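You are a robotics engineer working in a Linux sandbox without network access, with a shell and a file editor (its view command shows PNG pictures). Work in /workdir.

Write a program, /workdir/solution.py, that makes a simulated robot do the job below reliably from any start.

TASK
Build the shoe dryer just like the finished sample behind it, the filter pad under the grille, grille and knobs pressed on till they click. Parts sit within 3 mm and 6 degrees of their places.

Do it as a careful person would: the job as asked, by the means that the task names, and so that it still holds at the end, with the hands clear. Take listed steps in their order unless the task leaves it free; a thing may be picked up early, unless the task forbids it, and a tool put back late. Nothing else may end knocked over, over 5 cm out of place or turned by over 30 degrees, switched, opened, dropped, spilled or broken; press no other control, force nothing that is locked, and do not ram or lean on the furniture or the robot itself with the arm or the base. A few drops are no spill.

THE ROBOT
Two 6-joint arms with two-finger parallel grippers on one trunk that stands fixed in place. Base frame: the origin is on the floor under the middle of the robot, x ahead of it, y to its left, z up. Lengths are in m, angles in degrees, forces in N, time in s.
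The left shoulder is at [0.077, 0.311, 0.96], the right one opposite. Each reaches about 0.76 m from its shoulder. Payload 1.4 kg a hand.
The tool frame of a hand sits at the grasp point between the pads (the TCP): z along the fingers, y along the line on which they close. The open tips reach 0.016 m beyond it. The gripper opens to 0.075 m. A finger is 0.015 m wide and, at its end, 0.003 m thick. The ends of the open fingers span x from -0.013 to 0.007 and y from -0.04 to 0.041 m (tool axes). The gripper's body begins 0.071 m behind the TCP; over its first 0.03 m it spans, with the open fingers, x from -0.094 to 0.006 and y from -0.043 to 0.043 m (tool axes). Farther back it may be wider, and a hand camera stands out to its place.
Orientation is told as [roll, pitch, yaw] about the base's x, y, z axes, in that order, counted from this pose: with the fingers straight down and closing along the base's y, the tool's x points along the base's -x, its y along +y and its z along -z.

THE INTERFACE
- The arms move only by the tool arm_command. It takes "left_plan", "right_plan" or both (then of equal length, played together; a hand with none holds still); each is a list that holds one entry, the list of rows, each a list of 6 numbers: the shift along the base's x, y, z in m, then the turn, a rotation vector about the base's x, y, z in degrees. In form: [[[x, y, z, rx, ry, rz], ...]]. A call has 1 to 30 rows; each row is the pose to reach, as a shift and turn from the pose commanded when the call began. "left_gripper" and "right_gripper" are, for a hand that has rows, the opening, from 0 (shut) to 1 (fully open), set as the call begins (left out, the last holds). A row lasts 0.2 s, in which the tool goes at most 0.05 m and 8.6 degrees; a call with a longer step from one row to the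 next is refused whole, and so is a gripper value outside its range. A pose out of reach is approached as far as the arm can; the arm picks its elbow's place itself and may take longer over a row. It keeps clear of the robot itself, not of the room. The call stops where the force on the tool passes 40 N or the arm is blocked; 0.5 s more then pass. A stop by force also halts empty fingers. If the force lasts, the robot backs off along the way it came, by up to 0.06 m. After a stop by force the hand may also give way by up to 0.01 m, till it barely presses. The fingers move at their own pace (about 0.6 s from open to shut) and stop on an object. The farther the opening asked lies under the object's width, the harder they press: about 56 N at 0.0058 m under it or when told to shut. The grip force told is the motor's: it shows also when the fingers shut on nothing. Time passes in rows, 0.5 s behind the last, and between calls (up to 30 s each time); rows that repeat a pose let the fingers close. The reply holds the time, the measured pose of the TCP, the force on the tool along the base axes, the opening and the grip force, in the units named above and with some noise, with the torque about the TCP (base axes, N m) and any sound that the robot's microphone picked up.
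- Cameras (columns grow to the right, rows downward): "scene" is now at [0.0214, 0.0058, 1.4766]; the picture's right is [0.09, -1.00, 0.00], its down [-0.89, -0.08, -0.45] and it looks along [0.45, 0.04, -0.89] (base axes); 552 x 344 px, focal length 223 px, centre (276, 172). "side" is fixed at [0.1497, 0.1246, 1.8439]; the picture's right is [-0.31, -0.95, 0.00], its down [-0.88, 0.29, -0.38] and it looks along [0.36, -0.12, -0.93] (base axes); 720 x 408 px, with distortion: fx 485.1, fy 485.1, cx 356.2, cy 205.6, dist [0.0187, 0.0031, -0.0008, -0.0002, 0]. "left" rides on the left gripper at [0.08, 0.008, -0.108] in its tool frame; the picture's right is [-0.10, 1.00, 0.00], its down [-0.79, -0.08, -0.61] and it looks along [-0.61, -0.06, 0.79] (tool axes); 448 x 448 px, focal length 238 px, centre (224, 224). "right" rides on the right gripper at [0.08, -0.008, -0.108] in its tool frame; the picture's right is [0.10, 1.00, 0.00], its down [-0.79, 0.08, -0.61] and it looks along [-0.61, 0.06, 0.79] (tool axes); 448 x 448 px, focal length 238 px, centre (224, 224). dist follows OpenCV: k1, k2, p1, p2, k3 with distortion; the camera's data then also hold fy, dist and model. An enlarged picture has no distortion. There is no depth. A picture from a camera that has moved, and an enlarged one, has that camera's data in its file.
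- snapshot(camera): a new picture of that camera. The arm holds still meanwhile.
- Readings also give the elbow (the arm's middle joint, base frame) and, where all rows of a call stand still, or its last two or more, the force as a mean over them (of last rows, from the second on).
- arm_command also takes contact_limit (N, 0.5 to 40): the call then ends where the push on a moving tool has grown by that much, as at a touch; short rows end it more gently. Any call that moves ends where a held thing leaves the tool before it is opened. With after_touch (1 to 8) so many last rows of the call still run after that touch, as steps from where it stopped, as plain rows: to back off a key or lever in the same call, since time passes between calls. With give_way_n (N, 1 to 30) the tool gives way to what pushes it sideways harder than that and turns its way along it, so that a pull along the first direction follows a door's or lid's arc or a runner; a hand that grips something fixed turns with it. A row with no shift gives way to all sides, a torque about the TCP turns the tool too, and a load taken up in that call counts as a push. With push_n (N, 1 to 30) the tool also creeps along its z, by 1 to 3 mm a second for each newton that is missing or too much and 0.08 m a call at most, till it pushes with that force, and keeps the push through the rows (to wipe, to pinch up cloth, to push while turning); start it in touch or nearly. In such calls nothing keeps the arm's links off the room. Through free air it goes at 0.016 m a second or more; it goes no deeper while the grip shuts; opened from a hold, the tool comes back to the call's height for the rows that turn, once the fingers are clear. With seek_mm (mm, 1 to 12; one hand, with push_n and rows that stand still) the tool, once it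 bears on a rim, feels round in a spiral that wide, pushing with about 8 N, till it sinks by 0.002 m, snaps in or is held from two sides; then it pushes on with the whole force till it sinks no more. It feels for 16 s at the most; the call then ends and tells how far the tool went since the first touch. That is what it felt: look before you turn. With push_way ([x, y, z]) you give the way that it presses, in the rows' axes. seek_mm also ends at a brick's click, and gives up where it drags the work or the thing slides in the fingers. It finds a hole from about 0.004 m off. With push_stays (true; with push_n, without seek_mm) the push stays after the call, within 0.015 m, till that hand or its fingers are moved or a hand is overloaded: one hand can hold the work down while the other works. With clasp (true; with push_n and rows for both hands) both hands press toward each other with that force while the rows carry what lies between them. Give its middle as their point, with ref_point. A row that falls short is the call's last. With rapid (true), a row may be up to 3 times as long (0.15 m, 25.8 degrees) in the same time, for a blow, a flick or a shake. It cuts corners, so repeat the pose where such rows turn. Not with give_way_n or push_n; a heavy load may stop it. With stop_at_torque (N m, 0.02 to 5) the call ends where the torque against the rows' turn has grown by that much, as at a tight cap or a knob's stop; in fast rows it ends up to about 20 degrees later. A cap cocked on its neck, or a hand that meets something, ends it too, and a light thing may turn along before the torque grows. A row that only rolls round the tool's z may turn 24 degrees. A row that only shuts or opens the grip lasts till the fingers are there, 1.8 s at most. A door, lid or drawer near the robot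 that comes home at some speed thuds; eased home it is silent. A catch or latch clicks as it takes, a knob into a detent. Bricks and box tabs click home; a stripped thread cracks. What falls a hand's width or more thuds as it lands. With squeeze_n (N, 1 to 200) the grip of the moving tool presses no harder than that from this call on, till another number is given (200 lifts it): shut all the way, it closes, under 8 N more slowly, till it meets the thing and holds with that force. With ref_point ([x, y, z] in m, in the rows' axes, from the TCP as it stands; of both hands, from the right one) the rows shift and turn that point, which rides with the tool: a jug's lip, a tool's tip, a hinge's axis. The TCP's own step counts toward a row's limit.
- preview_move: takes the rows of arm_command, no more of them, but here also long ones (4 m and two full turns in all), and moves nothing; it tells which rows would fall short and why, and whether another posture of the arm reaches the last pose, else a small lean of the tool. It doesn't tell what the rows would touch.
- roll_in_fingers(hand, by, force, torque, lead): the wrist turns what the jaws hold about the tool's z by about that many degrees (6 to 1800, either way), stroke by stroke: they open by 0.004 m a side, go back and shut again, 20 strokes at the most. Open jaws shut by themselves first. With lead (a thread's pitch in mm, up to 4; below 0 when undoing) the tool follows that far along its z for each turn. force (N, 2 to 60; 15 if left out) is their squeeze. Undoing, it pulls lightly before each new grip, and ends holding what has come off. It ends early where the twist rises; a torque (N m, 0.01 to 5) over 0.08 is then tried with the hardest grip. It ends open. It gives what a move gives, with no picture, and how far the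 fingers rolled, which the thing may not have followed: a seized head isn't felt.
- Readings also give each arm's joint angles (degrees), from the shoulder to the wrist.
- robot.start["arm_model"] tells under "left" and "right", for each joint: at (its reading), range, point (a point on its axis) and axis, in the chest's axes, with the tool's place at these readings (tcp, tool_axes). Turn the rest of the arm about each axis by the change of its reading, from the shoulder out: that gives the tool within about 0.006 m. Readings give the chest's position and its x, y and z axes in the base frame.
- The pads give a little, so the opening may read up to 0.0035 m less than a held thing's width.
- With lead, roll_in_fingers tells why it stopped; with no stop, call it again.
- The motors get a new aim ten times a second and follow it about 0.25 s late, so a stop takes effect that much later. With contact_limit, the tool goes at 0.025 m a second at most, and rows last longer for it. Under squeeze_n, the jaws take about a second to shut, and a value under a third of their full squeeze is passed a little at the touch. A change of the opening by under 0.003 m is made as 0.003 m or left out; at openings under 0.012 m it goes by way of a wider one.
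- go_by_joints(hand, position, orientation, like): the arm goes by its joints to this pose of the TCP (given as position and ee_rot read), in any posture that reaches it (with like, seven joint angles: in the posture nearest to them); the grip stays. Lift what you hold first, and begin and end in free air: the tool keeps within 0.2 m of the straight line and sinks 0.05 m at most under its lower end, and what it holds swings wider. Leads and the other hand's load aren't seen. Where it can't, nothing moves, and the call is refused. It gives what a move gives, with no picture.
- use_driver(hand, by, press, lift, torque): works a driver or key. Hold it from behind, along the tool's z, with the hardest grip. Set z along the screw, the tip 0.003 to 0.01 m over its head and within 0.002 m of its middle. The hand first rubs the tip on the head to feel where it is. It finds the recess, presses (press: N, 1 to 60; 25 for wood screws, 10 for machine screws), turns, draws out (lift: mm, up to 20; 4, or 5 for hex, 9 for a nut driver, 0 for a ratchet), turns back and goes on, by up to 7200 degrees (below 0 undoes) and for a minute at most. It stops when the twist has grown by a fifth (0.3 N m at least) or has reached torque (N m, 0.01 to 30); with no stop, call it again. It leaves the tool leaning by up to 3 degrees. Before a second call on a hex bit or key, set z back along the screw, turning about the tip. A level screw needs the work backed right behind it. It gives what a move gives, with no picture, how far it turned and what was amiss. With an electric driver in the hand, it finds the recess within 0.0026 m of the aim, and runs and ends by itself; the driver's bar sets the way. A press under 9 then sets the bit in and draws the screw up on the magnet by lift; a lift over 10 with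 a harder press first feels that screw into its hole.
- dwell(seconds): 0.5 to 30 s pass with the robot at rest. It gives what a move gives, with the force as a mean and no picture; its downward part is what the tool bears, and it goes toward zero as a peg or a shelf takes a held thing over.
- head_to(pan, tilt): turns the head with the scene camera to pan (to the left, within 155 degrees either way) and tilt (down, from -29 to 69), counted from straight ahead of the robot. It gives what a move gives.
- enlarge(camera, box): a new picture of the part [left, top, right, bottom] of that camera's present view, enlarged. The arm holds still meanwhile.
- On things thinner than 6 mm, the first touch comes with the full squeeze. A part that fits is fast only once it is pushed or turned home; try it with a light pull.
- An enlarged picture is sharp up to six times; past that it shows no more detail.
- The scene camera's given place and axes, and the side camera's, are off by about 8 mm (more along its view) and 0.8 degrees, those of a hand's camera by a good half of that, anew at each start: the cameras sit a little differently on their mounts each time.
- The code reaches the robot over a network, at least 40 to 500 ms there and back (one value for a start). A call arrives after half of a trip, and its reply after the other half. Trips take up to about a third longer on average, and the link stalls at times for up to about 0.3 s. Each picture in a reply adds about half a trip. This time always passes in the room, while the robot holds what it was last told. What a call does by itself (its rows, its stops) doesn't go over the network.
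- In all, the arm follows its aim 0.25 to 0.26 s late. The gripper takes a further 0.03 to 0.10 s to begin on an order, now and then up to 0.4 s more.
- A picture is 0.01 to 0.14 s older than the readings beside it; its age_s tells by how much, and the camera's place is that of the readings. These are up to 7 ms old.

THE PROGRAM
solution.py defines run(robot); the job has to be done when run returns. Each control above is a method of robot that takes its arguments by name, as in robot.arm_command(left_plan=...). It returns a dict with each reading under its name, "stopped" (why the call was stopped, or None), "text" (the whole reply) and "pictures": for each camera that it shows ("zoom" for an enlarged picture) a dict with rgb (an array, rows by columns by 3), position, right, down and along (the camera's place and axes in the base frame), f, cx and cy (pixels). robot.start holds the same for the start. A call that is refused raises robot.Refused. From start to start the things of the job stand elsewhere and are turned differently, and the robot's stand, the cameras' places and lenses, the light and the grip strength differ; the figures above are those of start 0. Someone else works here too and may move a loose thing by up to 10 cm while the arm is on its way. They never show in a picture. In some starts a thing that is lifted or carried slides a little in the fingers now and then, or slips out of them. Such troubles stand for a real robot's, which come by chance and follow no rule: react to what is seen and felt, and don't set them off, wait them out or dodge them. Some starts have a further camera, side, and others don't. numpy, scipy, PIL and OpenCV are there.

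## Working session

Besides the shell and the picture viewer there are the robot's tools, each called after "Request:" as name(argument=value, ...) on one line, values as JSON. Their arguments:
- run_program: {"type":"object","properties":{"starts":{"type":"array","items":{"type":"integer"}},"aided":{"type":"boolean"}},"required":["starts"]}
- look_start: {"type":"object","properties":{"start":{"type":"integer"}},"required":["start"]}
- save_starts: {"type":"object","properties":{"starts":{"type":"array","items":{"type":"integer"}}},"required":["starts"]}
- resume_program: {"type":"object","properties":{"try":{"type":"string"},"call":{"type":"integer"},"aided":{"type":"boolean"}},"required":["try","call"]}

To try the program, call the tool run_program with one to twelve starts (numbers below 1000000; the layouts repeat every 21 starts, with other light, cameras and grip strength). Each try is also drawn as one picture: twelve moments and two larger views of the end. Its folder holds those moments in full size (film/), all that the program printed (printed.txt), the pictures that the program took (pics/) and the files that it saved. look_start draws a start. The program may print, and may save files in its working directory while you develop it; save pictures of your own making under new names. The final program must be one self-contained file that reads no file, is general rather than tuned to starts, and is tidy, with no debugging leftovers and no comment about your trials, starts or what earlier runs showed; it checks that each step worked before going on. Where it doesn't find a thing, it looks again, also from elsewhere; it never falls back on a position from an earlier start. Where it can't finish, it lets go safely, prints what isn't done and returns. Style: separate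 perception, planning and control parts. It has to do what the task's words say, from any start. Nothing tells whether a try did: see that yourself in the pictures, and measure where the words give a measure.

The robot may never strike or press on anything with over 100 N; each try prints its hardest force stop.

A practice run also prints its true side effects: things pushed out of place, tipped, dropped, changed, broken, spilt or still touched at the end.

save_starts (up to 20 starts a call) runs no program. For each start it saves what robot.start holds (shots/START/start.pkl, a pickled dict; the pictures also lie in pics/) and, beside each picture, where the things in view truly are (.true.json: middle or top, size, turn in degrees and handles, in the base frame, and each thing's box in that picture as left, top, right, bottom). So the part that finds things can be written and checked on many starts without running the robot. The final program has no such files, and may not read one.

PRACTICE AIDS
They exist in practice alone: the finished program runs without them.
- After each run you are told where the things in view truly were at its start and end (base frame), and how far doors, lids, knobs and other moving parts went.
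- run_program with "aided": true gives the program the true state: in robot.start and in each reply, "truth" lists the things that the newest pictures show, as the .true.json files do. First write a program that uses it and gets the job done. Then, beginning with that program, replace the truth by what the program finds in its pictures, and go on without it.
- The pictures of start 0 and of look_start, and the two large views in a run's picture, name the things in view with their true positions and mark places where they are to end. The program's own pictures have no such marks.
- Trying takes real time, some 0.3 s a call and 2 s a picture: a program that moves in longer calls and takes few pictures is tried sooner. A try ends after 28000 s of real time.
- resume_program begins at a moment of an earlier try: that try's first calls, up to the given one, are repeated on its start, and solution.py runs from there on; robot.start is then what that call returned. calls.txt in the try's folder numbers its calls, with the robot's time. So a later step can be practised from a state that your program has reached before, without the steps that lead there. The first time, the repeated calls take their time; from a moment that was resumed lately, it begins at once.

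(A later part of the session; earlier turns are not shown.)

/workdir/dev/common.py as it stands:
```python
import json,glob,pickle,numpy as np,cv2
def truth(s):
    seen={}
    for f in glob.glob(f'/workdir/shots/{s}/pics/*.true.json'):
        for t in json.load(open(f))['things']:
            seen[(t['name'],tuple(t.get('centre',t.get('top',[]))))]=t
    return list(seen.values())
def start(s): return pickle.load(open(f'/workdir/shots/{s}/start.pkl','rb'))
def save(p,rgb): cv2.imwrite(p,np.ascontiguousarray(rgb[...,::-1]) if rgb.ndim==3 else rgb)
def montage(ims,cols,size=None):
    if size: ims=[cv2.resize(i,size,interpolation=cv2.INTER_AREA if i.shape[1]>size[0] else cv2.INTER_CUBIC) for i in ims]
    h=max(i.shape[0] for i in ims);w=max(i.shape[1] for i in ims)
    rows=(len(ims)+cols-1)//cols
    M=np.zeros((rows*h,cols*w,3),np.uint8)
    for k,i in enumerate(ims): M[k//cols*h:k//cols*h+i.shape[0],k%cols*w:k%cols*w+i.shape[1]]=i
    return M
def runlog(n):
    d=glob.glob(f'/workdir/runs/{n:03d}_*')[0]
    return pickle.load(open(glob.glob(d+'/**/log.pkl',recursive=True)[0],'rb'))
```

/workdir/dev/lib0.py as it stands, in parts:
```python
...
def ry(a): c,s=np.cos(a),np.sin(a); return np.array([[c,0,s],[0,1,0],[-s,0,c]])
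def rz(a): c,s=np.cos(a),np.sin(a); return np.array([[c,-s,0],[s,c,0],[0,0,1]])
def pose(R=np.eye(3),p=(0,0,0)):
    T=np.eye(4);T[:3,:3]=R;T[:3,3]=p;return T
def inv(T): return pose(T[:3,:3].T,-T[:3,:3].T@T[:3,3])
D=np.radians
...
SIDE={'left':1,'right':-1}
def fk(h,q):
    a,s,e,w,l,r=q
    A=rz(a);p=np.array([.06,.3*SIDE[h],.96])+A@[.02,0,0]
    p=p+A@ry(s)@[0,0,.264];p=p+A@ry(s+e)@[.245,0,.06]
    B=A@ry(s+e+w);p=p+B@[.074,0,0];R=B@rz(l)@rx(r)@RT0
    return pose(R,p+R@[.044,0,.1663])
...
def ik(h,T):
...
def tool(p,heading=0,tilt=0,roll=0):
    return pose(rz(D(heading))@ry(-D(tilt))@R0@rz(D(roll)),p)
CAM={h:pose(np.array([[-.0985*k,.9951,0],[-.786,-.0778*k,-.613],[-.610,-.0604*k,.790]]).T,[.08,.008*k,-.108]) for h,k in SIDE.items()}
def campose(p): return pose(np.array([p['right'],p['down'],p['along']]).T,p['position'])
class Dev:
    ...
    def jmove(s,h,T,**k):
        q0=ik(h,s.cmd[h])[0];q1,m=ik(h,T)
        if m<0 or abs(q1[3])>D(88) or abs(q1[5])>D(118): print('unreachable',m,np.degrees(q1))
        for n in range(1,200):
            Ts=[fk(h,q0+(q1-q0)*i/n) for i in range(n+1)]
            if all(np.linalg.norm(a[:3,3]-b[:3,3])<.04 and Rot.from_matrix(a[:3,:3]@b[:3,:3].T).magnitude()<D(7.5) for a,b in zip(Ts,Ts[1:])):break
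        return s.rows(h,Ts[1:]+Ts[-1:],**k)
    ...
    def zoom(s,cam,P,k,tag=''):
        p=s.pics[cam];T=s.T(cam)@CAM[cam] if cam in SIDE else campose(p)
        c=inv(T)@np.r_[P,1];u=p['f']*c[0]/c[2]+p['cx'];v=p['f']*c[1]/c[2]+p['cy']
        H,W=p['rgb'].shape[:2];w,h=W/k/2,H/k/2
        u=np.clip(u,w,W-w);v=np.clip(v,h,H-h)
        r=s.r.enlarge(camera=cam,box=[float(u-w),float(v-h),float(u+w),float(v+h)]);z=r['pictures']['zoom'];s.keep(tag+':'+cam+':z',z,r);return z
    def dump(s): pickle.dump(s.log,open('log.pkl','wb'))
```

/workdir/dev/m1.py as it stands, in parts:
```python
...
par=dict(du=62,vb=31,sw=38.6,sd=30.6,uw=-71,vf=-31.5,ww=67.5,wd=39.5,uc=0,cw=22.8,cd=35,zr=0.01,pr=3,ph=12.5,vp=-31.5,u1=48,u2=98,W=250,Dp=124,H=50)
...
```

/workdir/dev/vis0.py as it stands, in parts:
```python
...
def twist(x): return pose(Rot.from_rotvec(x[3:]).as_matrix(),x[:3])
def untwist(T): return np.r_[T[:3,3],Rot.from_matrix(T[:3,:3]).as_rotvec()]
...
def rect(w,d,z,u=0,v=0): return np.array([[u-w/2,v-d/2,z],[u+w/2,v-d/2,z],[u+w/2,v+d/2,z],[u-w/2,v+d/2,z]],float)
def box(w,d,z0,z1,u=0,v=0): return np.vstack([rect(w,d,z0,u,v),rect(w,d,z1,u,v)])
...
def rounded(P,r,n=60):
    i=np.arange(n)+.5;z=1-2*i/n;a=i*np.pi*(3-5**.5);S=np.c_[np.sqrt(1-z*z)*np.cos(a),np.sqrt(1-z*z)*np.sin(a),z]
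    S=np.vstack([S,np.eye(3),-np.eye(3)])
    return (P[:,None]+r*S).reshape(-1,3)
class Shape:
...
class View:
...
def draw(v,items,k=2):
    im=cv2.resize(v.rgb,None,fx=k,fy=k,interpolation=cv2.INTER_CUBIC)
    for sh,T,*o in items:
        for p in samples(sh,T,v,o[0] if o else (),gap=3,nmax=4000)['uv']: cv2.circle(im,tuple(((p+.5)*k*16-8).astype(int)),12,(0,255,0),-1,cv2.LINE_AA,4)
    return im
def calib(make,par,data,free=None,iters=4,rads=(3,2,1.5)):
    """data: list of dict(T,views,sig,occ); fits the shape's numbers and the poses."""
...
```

View /workdir/v/a.png

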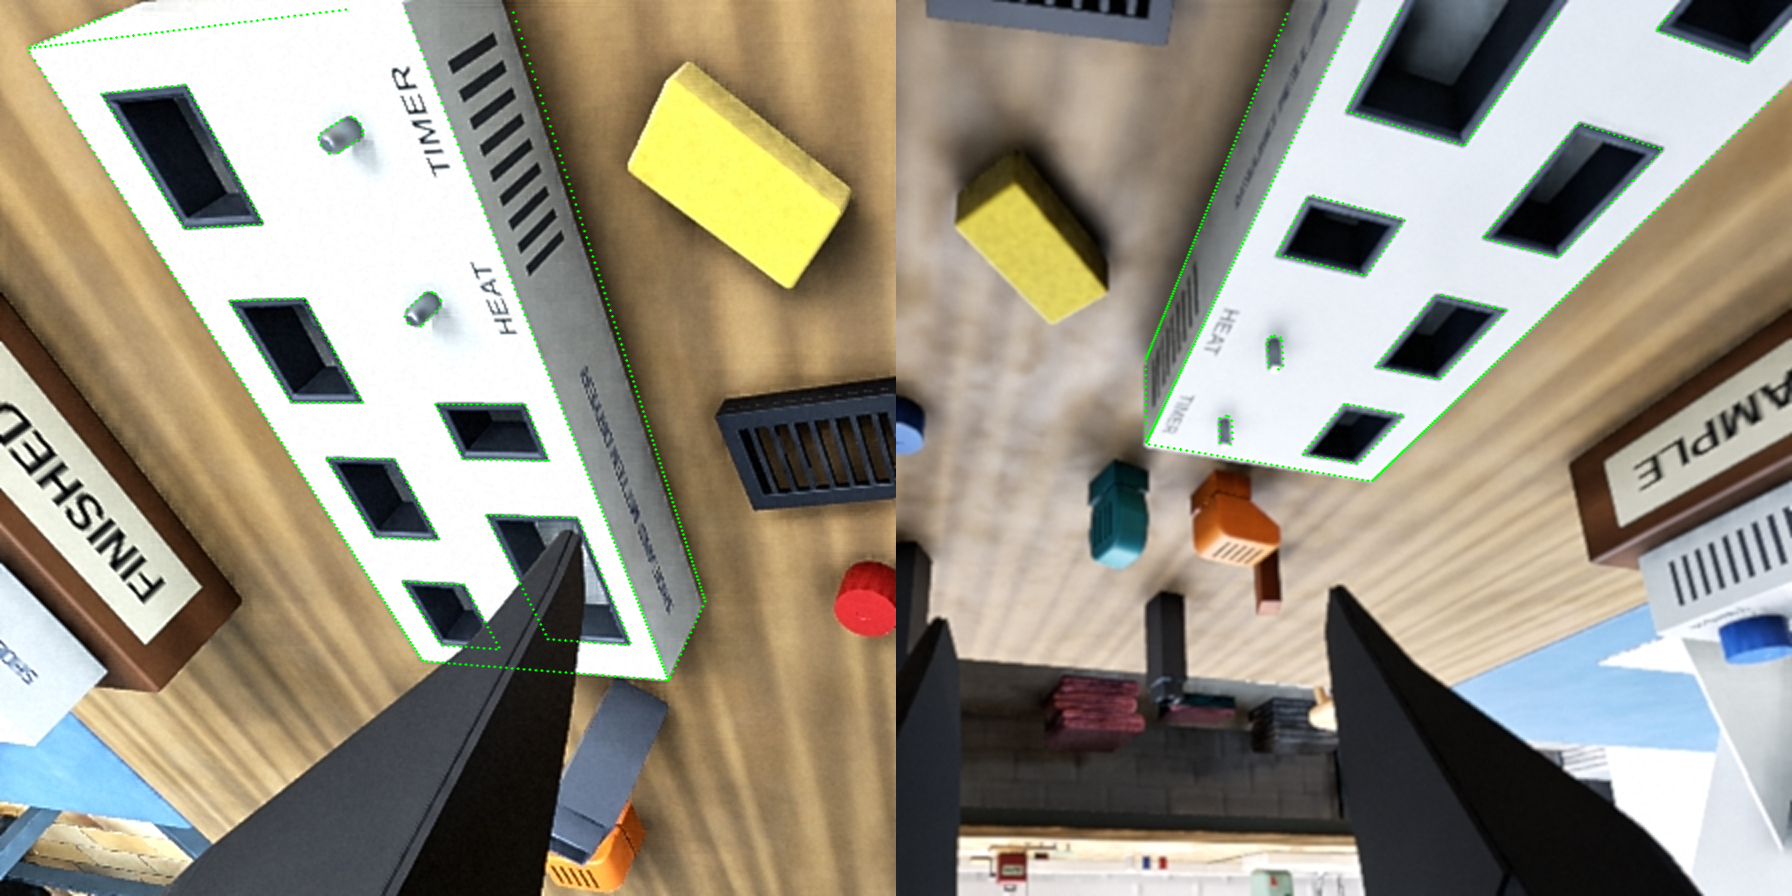

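```bash
cd /workdir/dev; cat > m2.py <<'EOF'
from common import *
from vis0 import *
from m1 import base,par
from scipy.optimize import least_squares
par.update({'du': 62., 'vb': 30.35, 'sw': 38.38, 'sd': 30.3, 'uw': -70.2, 'vf': -31.48, 'ww': 66.96, 'wd': 38.99, 'uc': -0.01, 'cw': 22.57, 'cd': 34.74, 'zr': 0.36, 'pr': 2.82, 'ph': 11.77, 'vp': -31.49, 'u1': 48.25, 'u2': 98.28, 'W': 249.4, 'Dp': 123.53, 'H': 49.87})
L=runlog(6);C=pickle.load(open('cams6.pkl','rb'));TB=pose(rz(-np.pi/2),[.52,.03,.79])
data=[dict(T=campose(l['pic'])@inv(c[0])@TB,views=[View(l['pic'])],sig=[.05]*3+[.2]*3) for l,c in zip(L,C)]
calib(base,par,data,[k for k in par if k!='du'],iters=5)
C=[(TB@inv(d['T'])@d['views'][0].T,d['F']['q'],d['F']['cov']) for d in data]
pickle.dump(C,open('cams6b.pkl','wb'))
for h,idx in(('right',range(26)),('left',range(26,52))):
    prev=None
    for i in idx:
        l=L[i];Tr=campose(l['pic']);q=ik(h,Tr@inv(CAM[h]))[0];qc=ik(h,l['cmd'][h])[0]
        if C[i][1]<.7: continue
        qt=ik(h,C[i][0]@inv(CAM[h]))[0]
        print(h[0],np.degrees(q).round(0),'dq',np.degrees(qt-q).round(1),'lag',np.degrees(qc-q).round(1),'tcp',(((C[i][0]@inv(CAM[h]))-Tr@inv(CAM[h]))[:3,3]*1000).round(1))
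EOF
python3 m2.py
```

```text
q 0.868 0.25 max step 0.21
q 0.87 0.25 max step 0.11
q 0.872 0.27 max step 0.06
q 0.873 0.27 max step 0.05
q 0.872 0.26 max step 0.04
{'du': 62.0, 'vb': 30.24, 'sw': 38.29, 'sd': 30.17, 'uw': -70.08, 'vf': -31.35, 'ww': 66.84, 'wd': 38.86, 'uc': -0.04, 'cw': 22.52, 'cd': 34.63, 'zr': 0.36, 'pr': 2.81, 'ph': 11.84, 'vp': -31.38, 'u1': 48.13, 'u2': 98.09, 'W': 249.58, 'Dp': 123.07, 'H': 49.78}
r [ 50.  15.   4.  57.  -6. -25.] dq [ 0.5 -0.9  1.6 -1.7  0.1 -2.5] lag [ 0.1  0.6 -0.9  0.2 -0.4  0.3] tcp [-0.7  1.8 -1.5]
r [ 53.  19.  12.  22. -33.  40.] dq [ 1.   0.   0.9 -1.4 -0.9 -2.6] lag [ 0.3  0.4 -0.1 -0.  -0.3  0.3] tcp [-3.6  1.9 -2.4]
r [ 17.  37. -32.  79.  26. -79.] dq [-0.  -1.6  3.2 -2.8  0.8 -2.7] lag [-0.   0.6 -0.6  0.4  0.2 -0.2] tcp [ 1.5  2.2 -1.3]
r [ 59.  29. -10.  60. -36.  57.] dq [ 1.1  0.6  0.3 -0.5 -0.7 -1.6] lag [ 0.3 -0.2 -0.2  0.2 -0.5  0.5] tcp [-4.3  3.  -4.2]
r [ 55.  31. -16.  44. -19.  36.] dq [ 1.2  0.1  1.  -1.4 -1.  -2.3] lag [-0.   0.3 -0.4  0.3  0.2 -0.1] tcp [-4.7  4.  -4.3]
r [ 50.  45. -45.  78. -27.  52.] dq [ 1.1 -0.2  1.3 -1.3 -0.6 -1.9] lag [ 0.1  1.  -1.8  1.  -0.5  0.4] tcp [-4.7  5.  -3.7]
r [ 17.  32. -21.  50.  27. -30.] dq [ 0.2 -1.3  2.7 -2.6  0.5 -2.5] lag [-0.1 -0.8  0.9 -0.8  0.5 -0.5] tcp [ 0.2  1.2 -1.3]
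r [ 23.  47. -49.  67.   4. -17.] dq [ 0.  -2.7  5.6 -4.1  0.5 -2.7] lag [ 0.2  0.7 -1.   0.6 -0.5  0.4] tcp [ 0.1 -0.4 -2. ]
r [ 38.  10.  14.  27.  12. -10.] dq [ 0.4 -1.   1.9 -2.1 -0.3 -2.8] lag [ 0.2 -0.3  0.2 -0.1  0.1  0.2] tcp [-0.8 -0.1 -1.2]
r [ 52.  26.  -9.  58. -37.  76.] dq [ 1.   0.6 -0.  -0.3 -0.7 -1.7] lag [ 0.3  0.5 -0.3  0.7 -0.7  0.5] tcp [-3.8  4.1 -3.4]
r [23. -0. 29. 27. -6.  6.] dq [ 0.8 -1.3  1.9 -2.  -0.1 -2.5] lag [-0.  -0.2  0.1 -0.1  0.1 -0.5] tcp [-2.3  2.1  0.2]
r [ 42.  16.   7.  47. -20.  52.] dq [ 1.  -0.4  1.2 -1.5 -0.5 -2.1] lag [ 0.2  0.3 -0.2  0.2 -0.2  0.2] tcp [-3.1  2.6 -1.8]
r [ 35.  46. -39.  82.  -4. 109.] dq [ 0.7  1.7 -3.2  1.5 -0.  -2.1] lag [-0.   0.4 -0.5  0.3  0.2  0.4] tcp [-1.3  6.6  0.7]
r [ 41.  22. -12.  76.  -3. 104.] dq [ 1.   0.6 -1.   0.  -0.5 -1.6] lag [ 0.3 -0.5  0.3 -0.2 -0.   0.1] tcp [-2.   5.6  0.1]
r [ 35.  31. -19.  59.  13. -13.] dq [ 0.5 -1.2  2.1 -2.  -0.1 -2.3] lag [ 0.2 -0.6  0.5  0.1 -0.6  0.4] tcp [-1.   1.5 -0.8]
r [ 19.  18.   6.  52.  36. -73.] dq [-0.1 -0.9  1.6 -1.7  0.7 -2.8] lag [-0.1 -0.3  0.2 -0.1  0.3 -0.2] tcp [1.3 1.1 0.4]
r [ 61.  37. -25.  57. -15.  32.] dq [ 1.2  0.1 -2.4  3.   0.5 -1.4] lag [ 0.2  0.3 -0.2  0.2 -0.3  0.3] tcp [-11.1   2.5   9.2]
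r [ 38.  44. -44.  82.  -5.  62.] dq [ 1.  -0.3  0.7 -1.1 -0.5 -1.9] lag [ 0.1  0.5 -0.7  0.6  0.1  0.6] tcp [-3.3  5.  -0.9]
r [ 31.  12.   5.  43.   7. -30.] dq [ 0.1 -0.4 -0.1  0.1  0.6 -2.7] lag [ 0.2 -0.5  0.5 -0.5 -0.1  0. ] tcp [0.3 0.9 3.8]
r [  5.  32. -27.  53.  31. -38.] dq [ 0.  -2.2  4.2 -3.5  0.7 -2.5] lag [ 0.1  0.   0.2 -0.4  0.2 -0.1] tcp [-1.   0.8 -0.2]
r [ 22.  29. -12.  55.  17. -26.] dq [ 0.  -1.   1.2 -1.   0.3 -2.6] lag [ 0.  -0.5  0.2  0.4 -0.2  0. ] tcp [ 0.3 -0.6  1.7]
r [ 35.  17.   7.  30.  -1. -13.] dq [ 0.4 -1.   1.8 -1.7 -0.1 -2.7] lag [ 0.2 -0.5  0.8 -0.7 -0.4  0.1] tcp [-1.3  0.2 -0. ]
r [ 17.  26. -16.  59.  11.  -9.] dq [ 0.1 -1.   0.9 -0.7  0.3 -2.6] lag [ 0.1  0.3  0.1 -0.2  0.4  0.3] tcp [-0.2 -0.6  2.8]
r [ 48.  19.  -4.  48. -12.  20.] dq [ 0.9 -0.8  1.9 -2.  -0.6 -2.4] lag [ 0.1 -0.7  0.7 -0.4 -0.3  0.3] tcp [-3.   2.  -2.6]
r [ 25.  10.  10.  37.   8. -16.] dq [ 0.2 -1.   0.6 -0.2  0.1 -2.6] lag [ 0.  -0.3  0.3 -0.3  0.7 -0.4] tcp [-1.1 -0.5  3.8]
l [-31.  45. -47.  70.   6.   8.] dq [-1.4 -1.5  2.1 -2.5 -0.   3.9] lag [ 0.   0.1 -0.1 -0.2  0.4  0. ] tcp [ -1.1 -10.6   4.4]
l [-13.  13.  11.  36. -19.  36.] dq [-1.4 -3.1  2.8 -2.6  0.6  4.4] lag [ 0.5 -0.5  0.5 -0.3 -0.4  0.2] tcp [-2.1 -5.5  9.6]
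l [-53.  37. -34.  69.  19. -33.] dq [-1.9  1.2 -2.2 -0.7 -0.1  3.2] lag [ 0.  -0.3  0.5 -0.2  0.5 -0.1] tcp [ -5.1 -16.8   2.1]
l [-26.  19.  -0.  51. -26.  34.] dq [-1.5 -2.7  2.1 -2.6  0.3  4. ] lag [ 0.5 -0.5  0.4 -0.2 -0.9  0.8] tcp [-1.4 -7.5  8.7]
l [-35.  25. -14.  61.  19. -37.] dq [-1.6 -0.1 -0.6 -1.  -0.4  3.3] lag [-0.  -0.2  0.3  0.1  0.   0. ] tcp [ -1.9 -12.6   4.9]
l [-35.  47. -49.  82.  17. -38.] dq [-1.3  0.7 -1.8 -0.6 -0.8  3.6] lag [-0.1  0.4 -0.8  0.6  0.3 -0.3] tcp [ -0.7 -12.8   2.9]
l [-21.  38. -36.  79. -27.  66.] dq [-1.3 -4.8  7.5 -6.5  0.5  4. ] lag [ 0.5 -0.5  0.1  0.1 -0.7  0.6] tcp [-0.8 -8.3  3.1]
l [-14.   9.   0.  76. -22.  91.] dq [-0.7 -3.4  2.8 -3.2 -0.1  4.5] lag [ 0.4 -0.4 -0.1  0.6  0.1  0.5] tcp [ 2.1 -5.2  6.8]
l [-29.   7.  12.  54.  -7.  62.] dq [-1.5 -2.6  1.3 -1.5  0.1  3.7] lag [-0.  -0.4  0.3  0.   0.4 -0. ] tcp [-0.7 -8.2 10.2]
l [-26.  14.   7.  37.  -2.  -6.] dq [-2.  -1.8  1.2 -1.9  0.6  3.8] lag [ 0.3 -0.  -0.2 -0.2  0.   0.1] tcp [-3.1 -9.9  8.7]
l [ -7.  38. -30.  79. -16. -63.] dq [-0.6 -1.4  1.6 -3.2 -1.1  5. ] lag [ 0.3  0.1  0.  -0.  -0.3  0.1] tcp [ 1.5 -5.7  3.4]
l [-43.  45. -54.  83.   8. -21.] dq [ -1.2   5.9 -13.3   6.   -1.1   3.7] lag [-0.1  0.  -0.3 -0.   0.4  0.5] tcp [ -0.4 -13.7   9.4]
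l [ -35.   27.  -23.   77.    8. -101.] dq [-1.   0.5 -1.8 -1.4 -1.2  4.3] lag [ 0.2 -0.6  0.4 -0.1  0.   0.1] tcp [  0.1 -14.8   6.8]
l [-34.  16.  12.  27.   5. -14.] dq [-2.2 -1.3  0.7 -1.6  0.9  3.6] lag [ 0.2 -1.   1.  -0.9 -0.3  0.6] tcp [ -4.3 -11.6   8.8]
l [-15.  30. -22.  68. -28.  56.] dq [-0.9 -3.2  4.  -3.9  0.1  4.4] lag [ 0.2  0.1 -0.5  0.5 -0.3  0.5] tcp [ 1.1 -5.8  5.6]
l [-37.  51. -50.  77.   4. -47.] dq [-0.9  2.5 -6.2  2.  -1.4  4.2] lag [-0.  -0.4  0.9 -0.3  0.4 -0.3] tcp [ -0.  -12.3   7.5]
l [-38.  51. -56.  84.   4. -30.] dq [ -1.1   5.6 -12.3   5.3  -1.1   3.8] lag [-0.2 -0.8  1.  -0.5  0.   0.6] tcp [  0.2 -13.2   7. ]
l [-49.  29. -21.  59.  25. -46.] dq [-1.8  1.4 -2.6 -0.1  0.1  3.1] lag [-0.2 -0.7  0.6 -0.1  0.5 -0.1] tcp [ -3.6 -15.5   3.9]
l [-47.  28. -15.  56.   6. -18.] dq [-2.   1.  -4.9  2.7 -0.7  3. ] lag [ 0.2 -0.8  0.5 -0.2 -0.4  0.6] tcp [ -6.5 -15.6  15.7]
l [-22.  31. -35.  77. -20.  24.] dq [-1.4 -1.9  1.7 -2.5  0.4  4. ] lag [ 0.2  0.1 -0.2  0.4 -0.6  0.6] tcp [ 1.2 -8.1  6.8]
l [-18.  10.  19.  30. -12.  28.] dq [-1.9 -3.1  2.8 -2.8  0.9  3.9] lag [ 0.2 -1.   1.  -0.7  0.4  0.3] tcp [-3.2 -7.8  9. ]
l [-28.  29. -22.  55.  -5.  15.] dq [-1.4 -1.5  1.3 -2.1  0.4  4. ] lag [ 0.2 -0.   0.1 -0.  -0.2  0. ] tcp [-0.3 -8.5  7.3]
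l [-55.  45. -32.  50.  40. -60.] dq [-1.3  2.2 -4.7  1.6 -0.5  3.2] lag [-0.  -0.3  0.3 -0.   0.5  0. ] tcp [ -4.7 -15.    3.7]
```

```bash
cd /workdir/dev; cat > m3.py <<'EOF'
from common import *
from vis0 import *
from scipy.optimize import least_squares
L=runlog(6);C=pickle.load(open('cams6b.pkl','rb'))
def grav(q):
    a,s,e,w,l,r=q
    p1=ry(s)@[0,0,.264];p2=p1+ry(s+e)@[.245,0,.06];p3=p2+ry(s+e+w)@([.074,0,0]+rz(l)@[.06,0,0])
    t3=1.2*(p3-p2)[0];t2=t3+1.2*(p2-p1)[0]+1.0*.6*(p2-p1)[0];t1=t2+2.2*p1[0]+1.4*.5*p1[0]
    return np.array([t1,t2,t3,-np.cos(s+e+w-np.pi/2)*np.sin(l)*.07])*9.81
for h,idx in(('right',range(26)),('left',range(26,52))):
    I=[i for i in idx if C[i][1]>.7]
    Q=[ik(h,campose(L[i]['pic'])@inv(CAM[h]))[0] for i in I];Qc=[ik(h,L[i]['cmd'][h])[0] for i in I]
    for use in(('off','cam'),('off','cam','sag'),('off','cam','sag','gain'),('off','cam','sag','lag'),('off','cam','sag','gain','lag'),('off','cam','sag','gain','lag','root')):
        def res(x,prior=True):
            P={k:x[6*j:6*j+6] for j,k in enumerate(use)};z=np.zeros(6);out=[]
            for i,q,qc in zip(I,Q,Qc):
                g=np.r_[0,grav(q),0]
                qq=q+D(P['off'])+D(P.get('sag',z))*g/5+D(P.get('gain',z))*(q-[0,.4,-.2,1,0,0])-D(P.get('lag',z))*np.tanh(np.degrees(qc-q)/.1)
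                T=twist(P.get('root',z)*[1e-3,1e-3,1e-3,D(.3),D(.3),D(.3)])
                T=pose(p=[.06,.3*SIDE[h],.96])@T@pose(p=[-.06,-.3*SIDE[h],-.96])@fk(h,qq)
                T=T@CAM[h]@twist(P['cam']*[1e-3,1e-3,1e-3,D(.1),D(.1),D(.1)])@inv(CAM[h])
                out.append(untwist(inv(T)@C[i][0]@inv(CAM[h]))*[1e3,1e3,1e3,573/2,573/2,573/2])
            return np.r_[np.ravel(out),x*.1] if prior else np.array(out)
        r=least_squares(res,np.zeros(6*len(use)),loss='cauchy')
        R=res(r.x,False);print(h,use,'median abs res mm/deg',(np.median(abs(R),0)/[1,1,1,5,5,5]).round(2))
        if len(use) in(3,6): print(r.x.reshape(-1,6).round(2))
    print((R/[1,1,1,5,5,5]).round(1).T)
EOF
python3 m3.py
```

```text
right ('off', 'cam') median abs res mm/deg [0.47 0.83 0.94 0.18 0.12 0.13]
right ('off', 'cam', 'sag') median abs res mm/deg [0.56 0.78 0.83 0.19 0.14 0.13]
[[ 0.31 -0.05  1.07 -1.13  0.26 -2.6 ]
 [ 1.91 -1.57 -3.01 -4.24 -2.52 -2.84]
 [ 0.    0.11 -0.74  1.25 -1.45  0.  ]]
right ('off', 'cam', 'sag', 'gain') median abs res mm/deg [0.73 0.55 0.8  0.17 0.14 0.14]
right ('off', 'cam', 'sag', 'lag') median abs res mm/deg [0.35 0.5  0.54 0.15 0.13 0.08]
right ('off', 'cam', 'sag', 'gain', 'lag') median abs res mm/deg [0.52 0.29 0.48 0.1  0.14 0.09]
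right ('off', 'cam', 'sag', 'gain', 'lag', 'root') median abs res mm/deg [0.31 0.32 0.62 0.07 0.09 0.05]
[[-0.09 -0.48  0.12 -1.1   0.8  -2.69]
 [ 1.59 -1.96 -2.02 -4.12 -1.36 -1.81]
 [ 0.    1.14  0.22 -0.56  3.48  0.  ]
 [ 0.19 -0.93  0.17 -0.08  0.13  0.04]
 [ 0.16  0.04  0.03  0.    0.04  0.03]
 [-1.72  0.59  0.88  0.56 -4.28 -0.03]]
[[ -0.2  -0.4  -0.3  -0.    0.1   1.3   0.3   1.5   0.4  -0.    0.4   0.2  -0.3  -0.   -0.2   0.1  -0.3   1.6  -2.1  -0.2  -0.1  -0.   -0.4   0.8  -1. ]
 [  0.1  -0.2   1.2   0.1   0.6   0.3  -0.1  -0.1  -0.3  -0.2   0.   -0.3   0.6   0.    1.3   0.2   3.3   0.3  -0.7   3.2  -0.6  -0.1  -0.3  -0.6  -0.9]
 [  0.8  -0.4   1.8  -0.2  -0.   -0.1   0.3   0.7   0.2   0.2   0.7   0.8  -0.9   0.   -0.6   0.  -15.8  -0.2  -2.9   0.6  -2.5  -1.   -2.5   0.3  -3.4]
 [ -0.1   0.1   0.2   0.1   0.1  -0.    0.1  -0.1   0.1   0.   -0.1  -0.2   0.3   0.    0.    0.1  -0.7  -0.   -0.6   0.1  -0.1   0.   -0.1  -0.   -0.1]
 [ -0.1  -0.    0.   -0.    0.   -0.   -0.   -0.1  -0.   -0.   -0.2  -0.1   0.1  -0.1   0.1   0.    1.4   0.    0.5  -0.1   0.4   0.1   0.5  -0.1   0.6]
 [  0.   -0.1  -0.    0.1   0.   -0.1  -0.    0.   -0.1   0.   -0.2  -0.1  -0.    0.1  -0.    0.    0.3  -0.2   0.1  -0.3   0.2  -0.    0.    0.    0.1]]
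left ('off', 'cam') median abs res mm/deg [1.01 0.85 2.14 0.15 0.16 0.17]
left ('off', 'cam', 'sag') median abs res mm/deg [0.55 0.89 0.91 0.24 0.1  0.2 ]
[[-0.71 -3.08  1.02 -3.4  -0.62  4.47]
 [-6.08  3.87 -2.98  7.28  1.39  3.  ]
 [-0.    1.01  0.85 -0.37 -0.35  0.  ]]
left ('off', 'cam', 'sag', 'gain') median abs res mm/deg [0.66 0.72 1.05 0.2  0.12 0.13]
left ('off', 'cam', 'sag', 'lag') median abs res mm/deg [0.45 0.98 0.61 0.21 0.12 0.13]
left ('off', 'cam', 'sag', 'gain', 'lag') median abs res mm/deg [0.52 0.99 0.58 0.19 0.14 0.11]
left ('off', 'cam', 'sag', 'gain', 'lag', 'root') median abs res mm/deg [0.4  0.3  0.72 0.08 0.07 0.03]
[[  0.6   -3.41   2.91  -5.6   -0.93   5.75]
 [ -5.16   3.21  -2.6    5.63  -1.36   0.64]
 [ -0.     3.1   -1.91   3.77   2.57   0.  ]
 [ -0.26  -4.01   0.15   0.99   0.06  -0.04]
 [  0.18  -0.07  -0.02   0.02   0.04   0.01]
 [-15.4   -5.15  13.55   0.05  -0.41   0.18]]
[[  0.2  -0.3   1.5  -0.4   0.4   0.6  -0.4   1.4   0.6   0.5  -0.3  -1.4  -0.1  -0.1  -0.8  -0.3  -0.4   1.6  -2.5   0.    0.3  -0.   -0.1]
 [  0.2   0.2  -0.3  -0.2   0.8   0.   -2.1   0.    0.9  -0.    0.4   0.1   0.4  -0.4   0.2  -0.1  -1.2  -0.6  -1.7   0.2  -0.4   2.   -0. ]
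 [ -0.2  -0.2   1.4  -1.8  -0.1   0.7   2.5   0.5  -1.9  -0.3   1.7  -3.7   0.7   0.6  -0.5  -1.1  -0.7   0.5 -10.2  -1.3   1.1  -1.7   0.5]
 [  0.1   0.1  -0.    0.3   0.   -0.   -0.3  -0.    0.4  -0.   -0.    0.5   0.   -0.    0.2  -0.1   0.1  -0.1   0.6  -0.2  -0.1   0.   -0.1]
 [ -0.    0.1  -0.4   0.   -0.1   0.    0.2   0.   -0.1  -0.1   0.    0.7   0.1  -0.1  -0.1   1.    1.   -0.2   1.    0.1  -0.    0.    0.1]
 [  0.    0.   -0.   -0.1  -0.1   0.    0.2   0.1  -0.    0.    0.1  -0.    0.    0.   -0.   -0.    0.    0.   -0.3  -0.1   0.   -0.2   0. ]]
```

```bash
cd /workdir/dev; cat > e3.py <<'EOF'
OFF={'right':D([.31,-.05,1.07,-1.13,.26,-2.6])}
def run(robot):
    d=Dev(robot);rng=np.random.default_rng(2);h='right'
    things={'shoe':([.549,-.191,.763],.09),'mitten':([.472,-.196,.769],.095),'cedar':([.61,-.271,.762],.085),'short':([.558,-.366,.787],.13),'long':([.343,-.328,.807],.17),'pad':([.395,-.033,.749],.1),'grille':([.384,.065,.746],.11),'timer':([.339,-.163,.749],.07)}
    for name,(B,size) in things.items():
        B=np.array(B);cands=[]
        for n in range(6000):
            p=B+rng.uniform([-.25,-.25,0],[.15,.25,0]);p[2]=rng.uniform(.91,1.0);T=tool(p,rng.uniform(-150,150),rng.uniform(-15,55))
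            q,m=ik(h,T)
            if m<.003 or abs(q[3])>D(85) or abs(q[5])>D(112) or abs(q[4])>D(80) or p[0]<.2 or q[2]>D(60):continue
            C=T@CAM[h];c=inv(C)@np.r_[B,1];u=c[:2]/c[2]
            if c[2]<.12 or c[2]>.33 or abs(u[0])>.55 or u[1]>-.25 or u[1]<-.62 or C[2,3]<.92 or C[0,3]<.17:continue
            w=C[:3,3]-B;cands.append((T,w/np.linalg.norm(w),c[2]))
        ch=[cands[0]]
        for n in range(8 if name in('shoe','mitten') else 3):
            ch.append(max(cands,key=lambda c:min(np.linalg.norm(c[1]-o[1]) for o in ch)))
        ch.sort(key=lambda c:ik(h,c[0])[0][5])
        for T,_,z in ch:
            d.jmove(h,T);d.zoom(h,B,float(np.clip(1.88*z/size/1.25,1,6)),name)
    d.dump()
EOF
cat lib0.py e3.py > ../solution.py
```

```text
(no output)
```

Request:
run_program(starts=[0])

```text
start 0: the program ran to its end; ended at 172 s after 86 calls; force stops 0; side effects: none; picture: runs/007_start0/film.png
truly, at the start (base frame, m): long duct middle [0.531, 0.485, 0.807], turned 52.0 degrees; long duct middle [0.343, -0.328, 0.807], turned -67.0 degrees; short duct middle [0.517, 0.231, 0.787], turned -39.0 degrees; short duct middle [0.558, -0.366, 0.787], turned 82.0 degrees; shoe nozzle middle [0.549, -0.191, 0.763], turned 82.0 degrees; shoe nozzle middle [0.576, 0.348, 0.763], turned 89.0 degrees; mitten nozzle middle [0.627, 0.24, 0.769], turned 59.0 degrees; mitten nozzle middle [0.472, -0.196, 0.769], turned 73.0 degrees; filter pad middle [0.395, -0.033, 0.749], turned -42.0 degrees; cedar block middle [0.61, -0.271, 0.762], turned 17.0 degrees; filter grille middle [0.384, 0.065, 0.746], turned -172.0 degrees; heat knob middle [0.375, 0.139, 0.749], turned -58.0 degrees; timer knob middle [0.339, -0.163, 0.749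], turned -98.0 degrees
truly, at the end (base frame, m): long duct middle [0.531, 0.485, 0.807], turned 52.0 degrees; long duct middle [0.343, -0.328, 0.807], turned -67.0 degrees; short duct middle [0.517, 0.231, 0.787], turned -39.0 degrees; short duct middle [0.558, -0.366, 0.787], turned 82.0 degrees; shoe nozzle middle [0.549, -0.191, 0.763], turned 82.0 degrees; shoe nozzle middle [0.576, 0.348, 0.763], turned 89.0 degrees; mitten nozzle middle [0.627, 0.24, 0.769], turned 59.0 degrees; mitten nozzle middle [0.472, -0.196, 0.769], turned 73.0 degrees; filter pad middle [0.395, -0.033, 0.749], turned -42.0 degrees; cedar block middle [0.61, -0.271, 0.762], turned 17.0 degrees; filter grille middle [0.384, 0.065, 0.746], turned -172.0 degrees; heat knob middle [0.375, 0.139, 0.749], turned -58.0 degrees; timer knob middle [0.339, -0.163, 0.749], turned -98.0 degrees; dryer base middle [0.52, 0.03, 0.771], turned -90.0 degrees
```

```bash
cd /workdir/dev; python3 -c "
from common import *
L=runlog(7)
def up(p):
    # turn the picture so that the world's up is up
    a=np.degrees(np.arctan2(p['right'][2],-p['down'][2]))
    return cv2.warpAffine(p['rgb'],cv2.getRotationMatrix2D((224,224),a,1),(448,448))
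ims=[up(l['pic']) for l in L]
save('/workdir/v/a.png',montage(ims[:18],6,(320,320)))
save('/workdir/v/b.png',montage(ims[18:],6,(300,300)))
"
```

```text
(no output)
```

View /workdir/v/a.png

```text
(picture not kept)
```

View /workdir/v/b.png

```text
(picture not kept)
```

```bash
cd /workdir/dev; ls . ../runs; cat > m4.py <<'EOF'
from common import *
from vis0 import *
from scipy.optimize import least_squares
def kincal(h='right'):
    L=runlog(6);C=pickle.load(open('cams6b.pkl','rb'))
    I=[i for i in (range(26) if h=='right' else range(26,52)) if C[i][1]>.7]
    def f(x,p): return fk(h,ik(h,campose(p)@inv(CAM[h]))[0]+D(x[:6]))@CAM[h]@twist(x[6:]*[1e-3,1e-3,1e-3,D(.1),D(.1),D(.1)])
    r=least_squares(lambda x:np.r_[np.ravel([untwist(CAM[h]@inv(f(x,L[i]['pic']))@C[i][0]@inv(CAM[h]))*[1e3,1e3,1e3,286,286,286] for i in I]),x*.1],np.zeros(12),loss='cauchy')
    return lambda p:f(r.x,p)
def prism(prof,w,axis):
    P=np.array(prof,float);out=[]
    for s in(-w/2,w/2): out.append(np.c_[np.full(len(P),s),P] if axis==0 else np.c_[P[:,0],np.full(len(P),s),P[:,1]])
    return np.vstack(out)
def shoe(p):
    prof=[(p['y0'],p['z0']),(p['y1'],p['z0']),(p['y2'],p['z2']),(p['y2'],p['z3']),(p['y4'],p['z3']),(p['y0'],p['z5'])]
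    marks=[(rect(p['vw'],p['vd'],p['vz'],0,p['v0']+i*p['vs']),[0,0,1]) for i in range(5)]
    return Shape([box(p['cw'],p['cd'],0,p['ch'])],marks,[rounded(prism(prof,p['w'],0),p['r'])])
def mitten(p):
    half=[(p['x0'],p['z0']),(p['x1'],p['z1']),(p['x2'],p['z2']),(p['x3'],p['z3'])]
    prof=half+[(-x,z) for x,z in half];marks=[]
    for s in(-1,1):
        for i in range(4):
            R=rect(p['vw'],p['vh'],s*p['vy'],(i-1.5)*p['vs'],p['vz'])[:,[0,2,1]];marks.append((R,[0,s,0]))
    return Shape([box(p['cw'],p['cd'],0,p['ch'])],marks,[rounded(prism(prof,p['w'],1),p['r'])])
def duct(p,H):
    body=np.vstack([rect(p['w']-2*p['c'],p['d']-2*p['c'],0),box(p['w'],p['d'],p['ch'],H-p['sh'])])
    return Shape([body,box(p['sw'],p['sd'],H-p['sh'],H)],[(rect(p['iw'],p['id'],H),[0,0,1])])
PS=dict(y0=8,z0=18,y1=-8,y2=-29,z2=36,z3=41,y4=2,z5=37,w=24,r=5,vw=20,vd=2.4,vz=46,v0=-26,vs=5.5,cw=33,cd=25,ch=14)
PM=dict(x0=11,z0=18,x1=16,z1=34,x2=14,z2=48,x3=7,z3=53,w=14,r=5,vw=2.2,vh=20,vy=12,vs=5.5,vz=36,cw=33,cd=25,ch=14)
PD=dict(w=32,d=24,c=1,ch=2,sh=12,sw=27,sd=19,iw=23,id=15)
if __name__=='__main__':
    cam=kincal();L=runlog(7);V={}
    for l in L: V.setdefault(l['tag'].split(':')[0],[]).append(View(l['pic'],cam(l['pic'])))
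    pickle.dump({k:[(dict(rgb=v.rgb,f=v.f,cx=v.c[0]+.5,cy=v.c[1]+.5),v.T) for v in vs] for k,vs in V.items()},open('views7.pkl','wb'))
    sh=shoe(PS);T=pose(rz(D(82)),[.549,-.191,.74])@pose(p=[0,.0105,0]);ims=[]
    for v in V['shoe'][1:5]: ims.append(draw(v,[(sh,T)],1))
    sh=mitten(PM);T=pose(rz(D(73)),[.472,-.196,.74])
    for v in [V['mitten'][i] for i in(0,3,4,7)]: ims.append(draw(v,[(sh,T)],1))
    save('/workdir/v/a.png',montage(ims,4))
EOF
python3 m4.py
```

```text
.:
cams6.pkl
cams6b.pkl
common.py
e1.py
e2.py
e3.py
k0.py
layouts.py
lib0.py
m0.py
m1.py
m2.py
m3.py
vis0.py

../runs:
002_start1
003_start0
004_start0
005_start0
006_start0
007_start0
```

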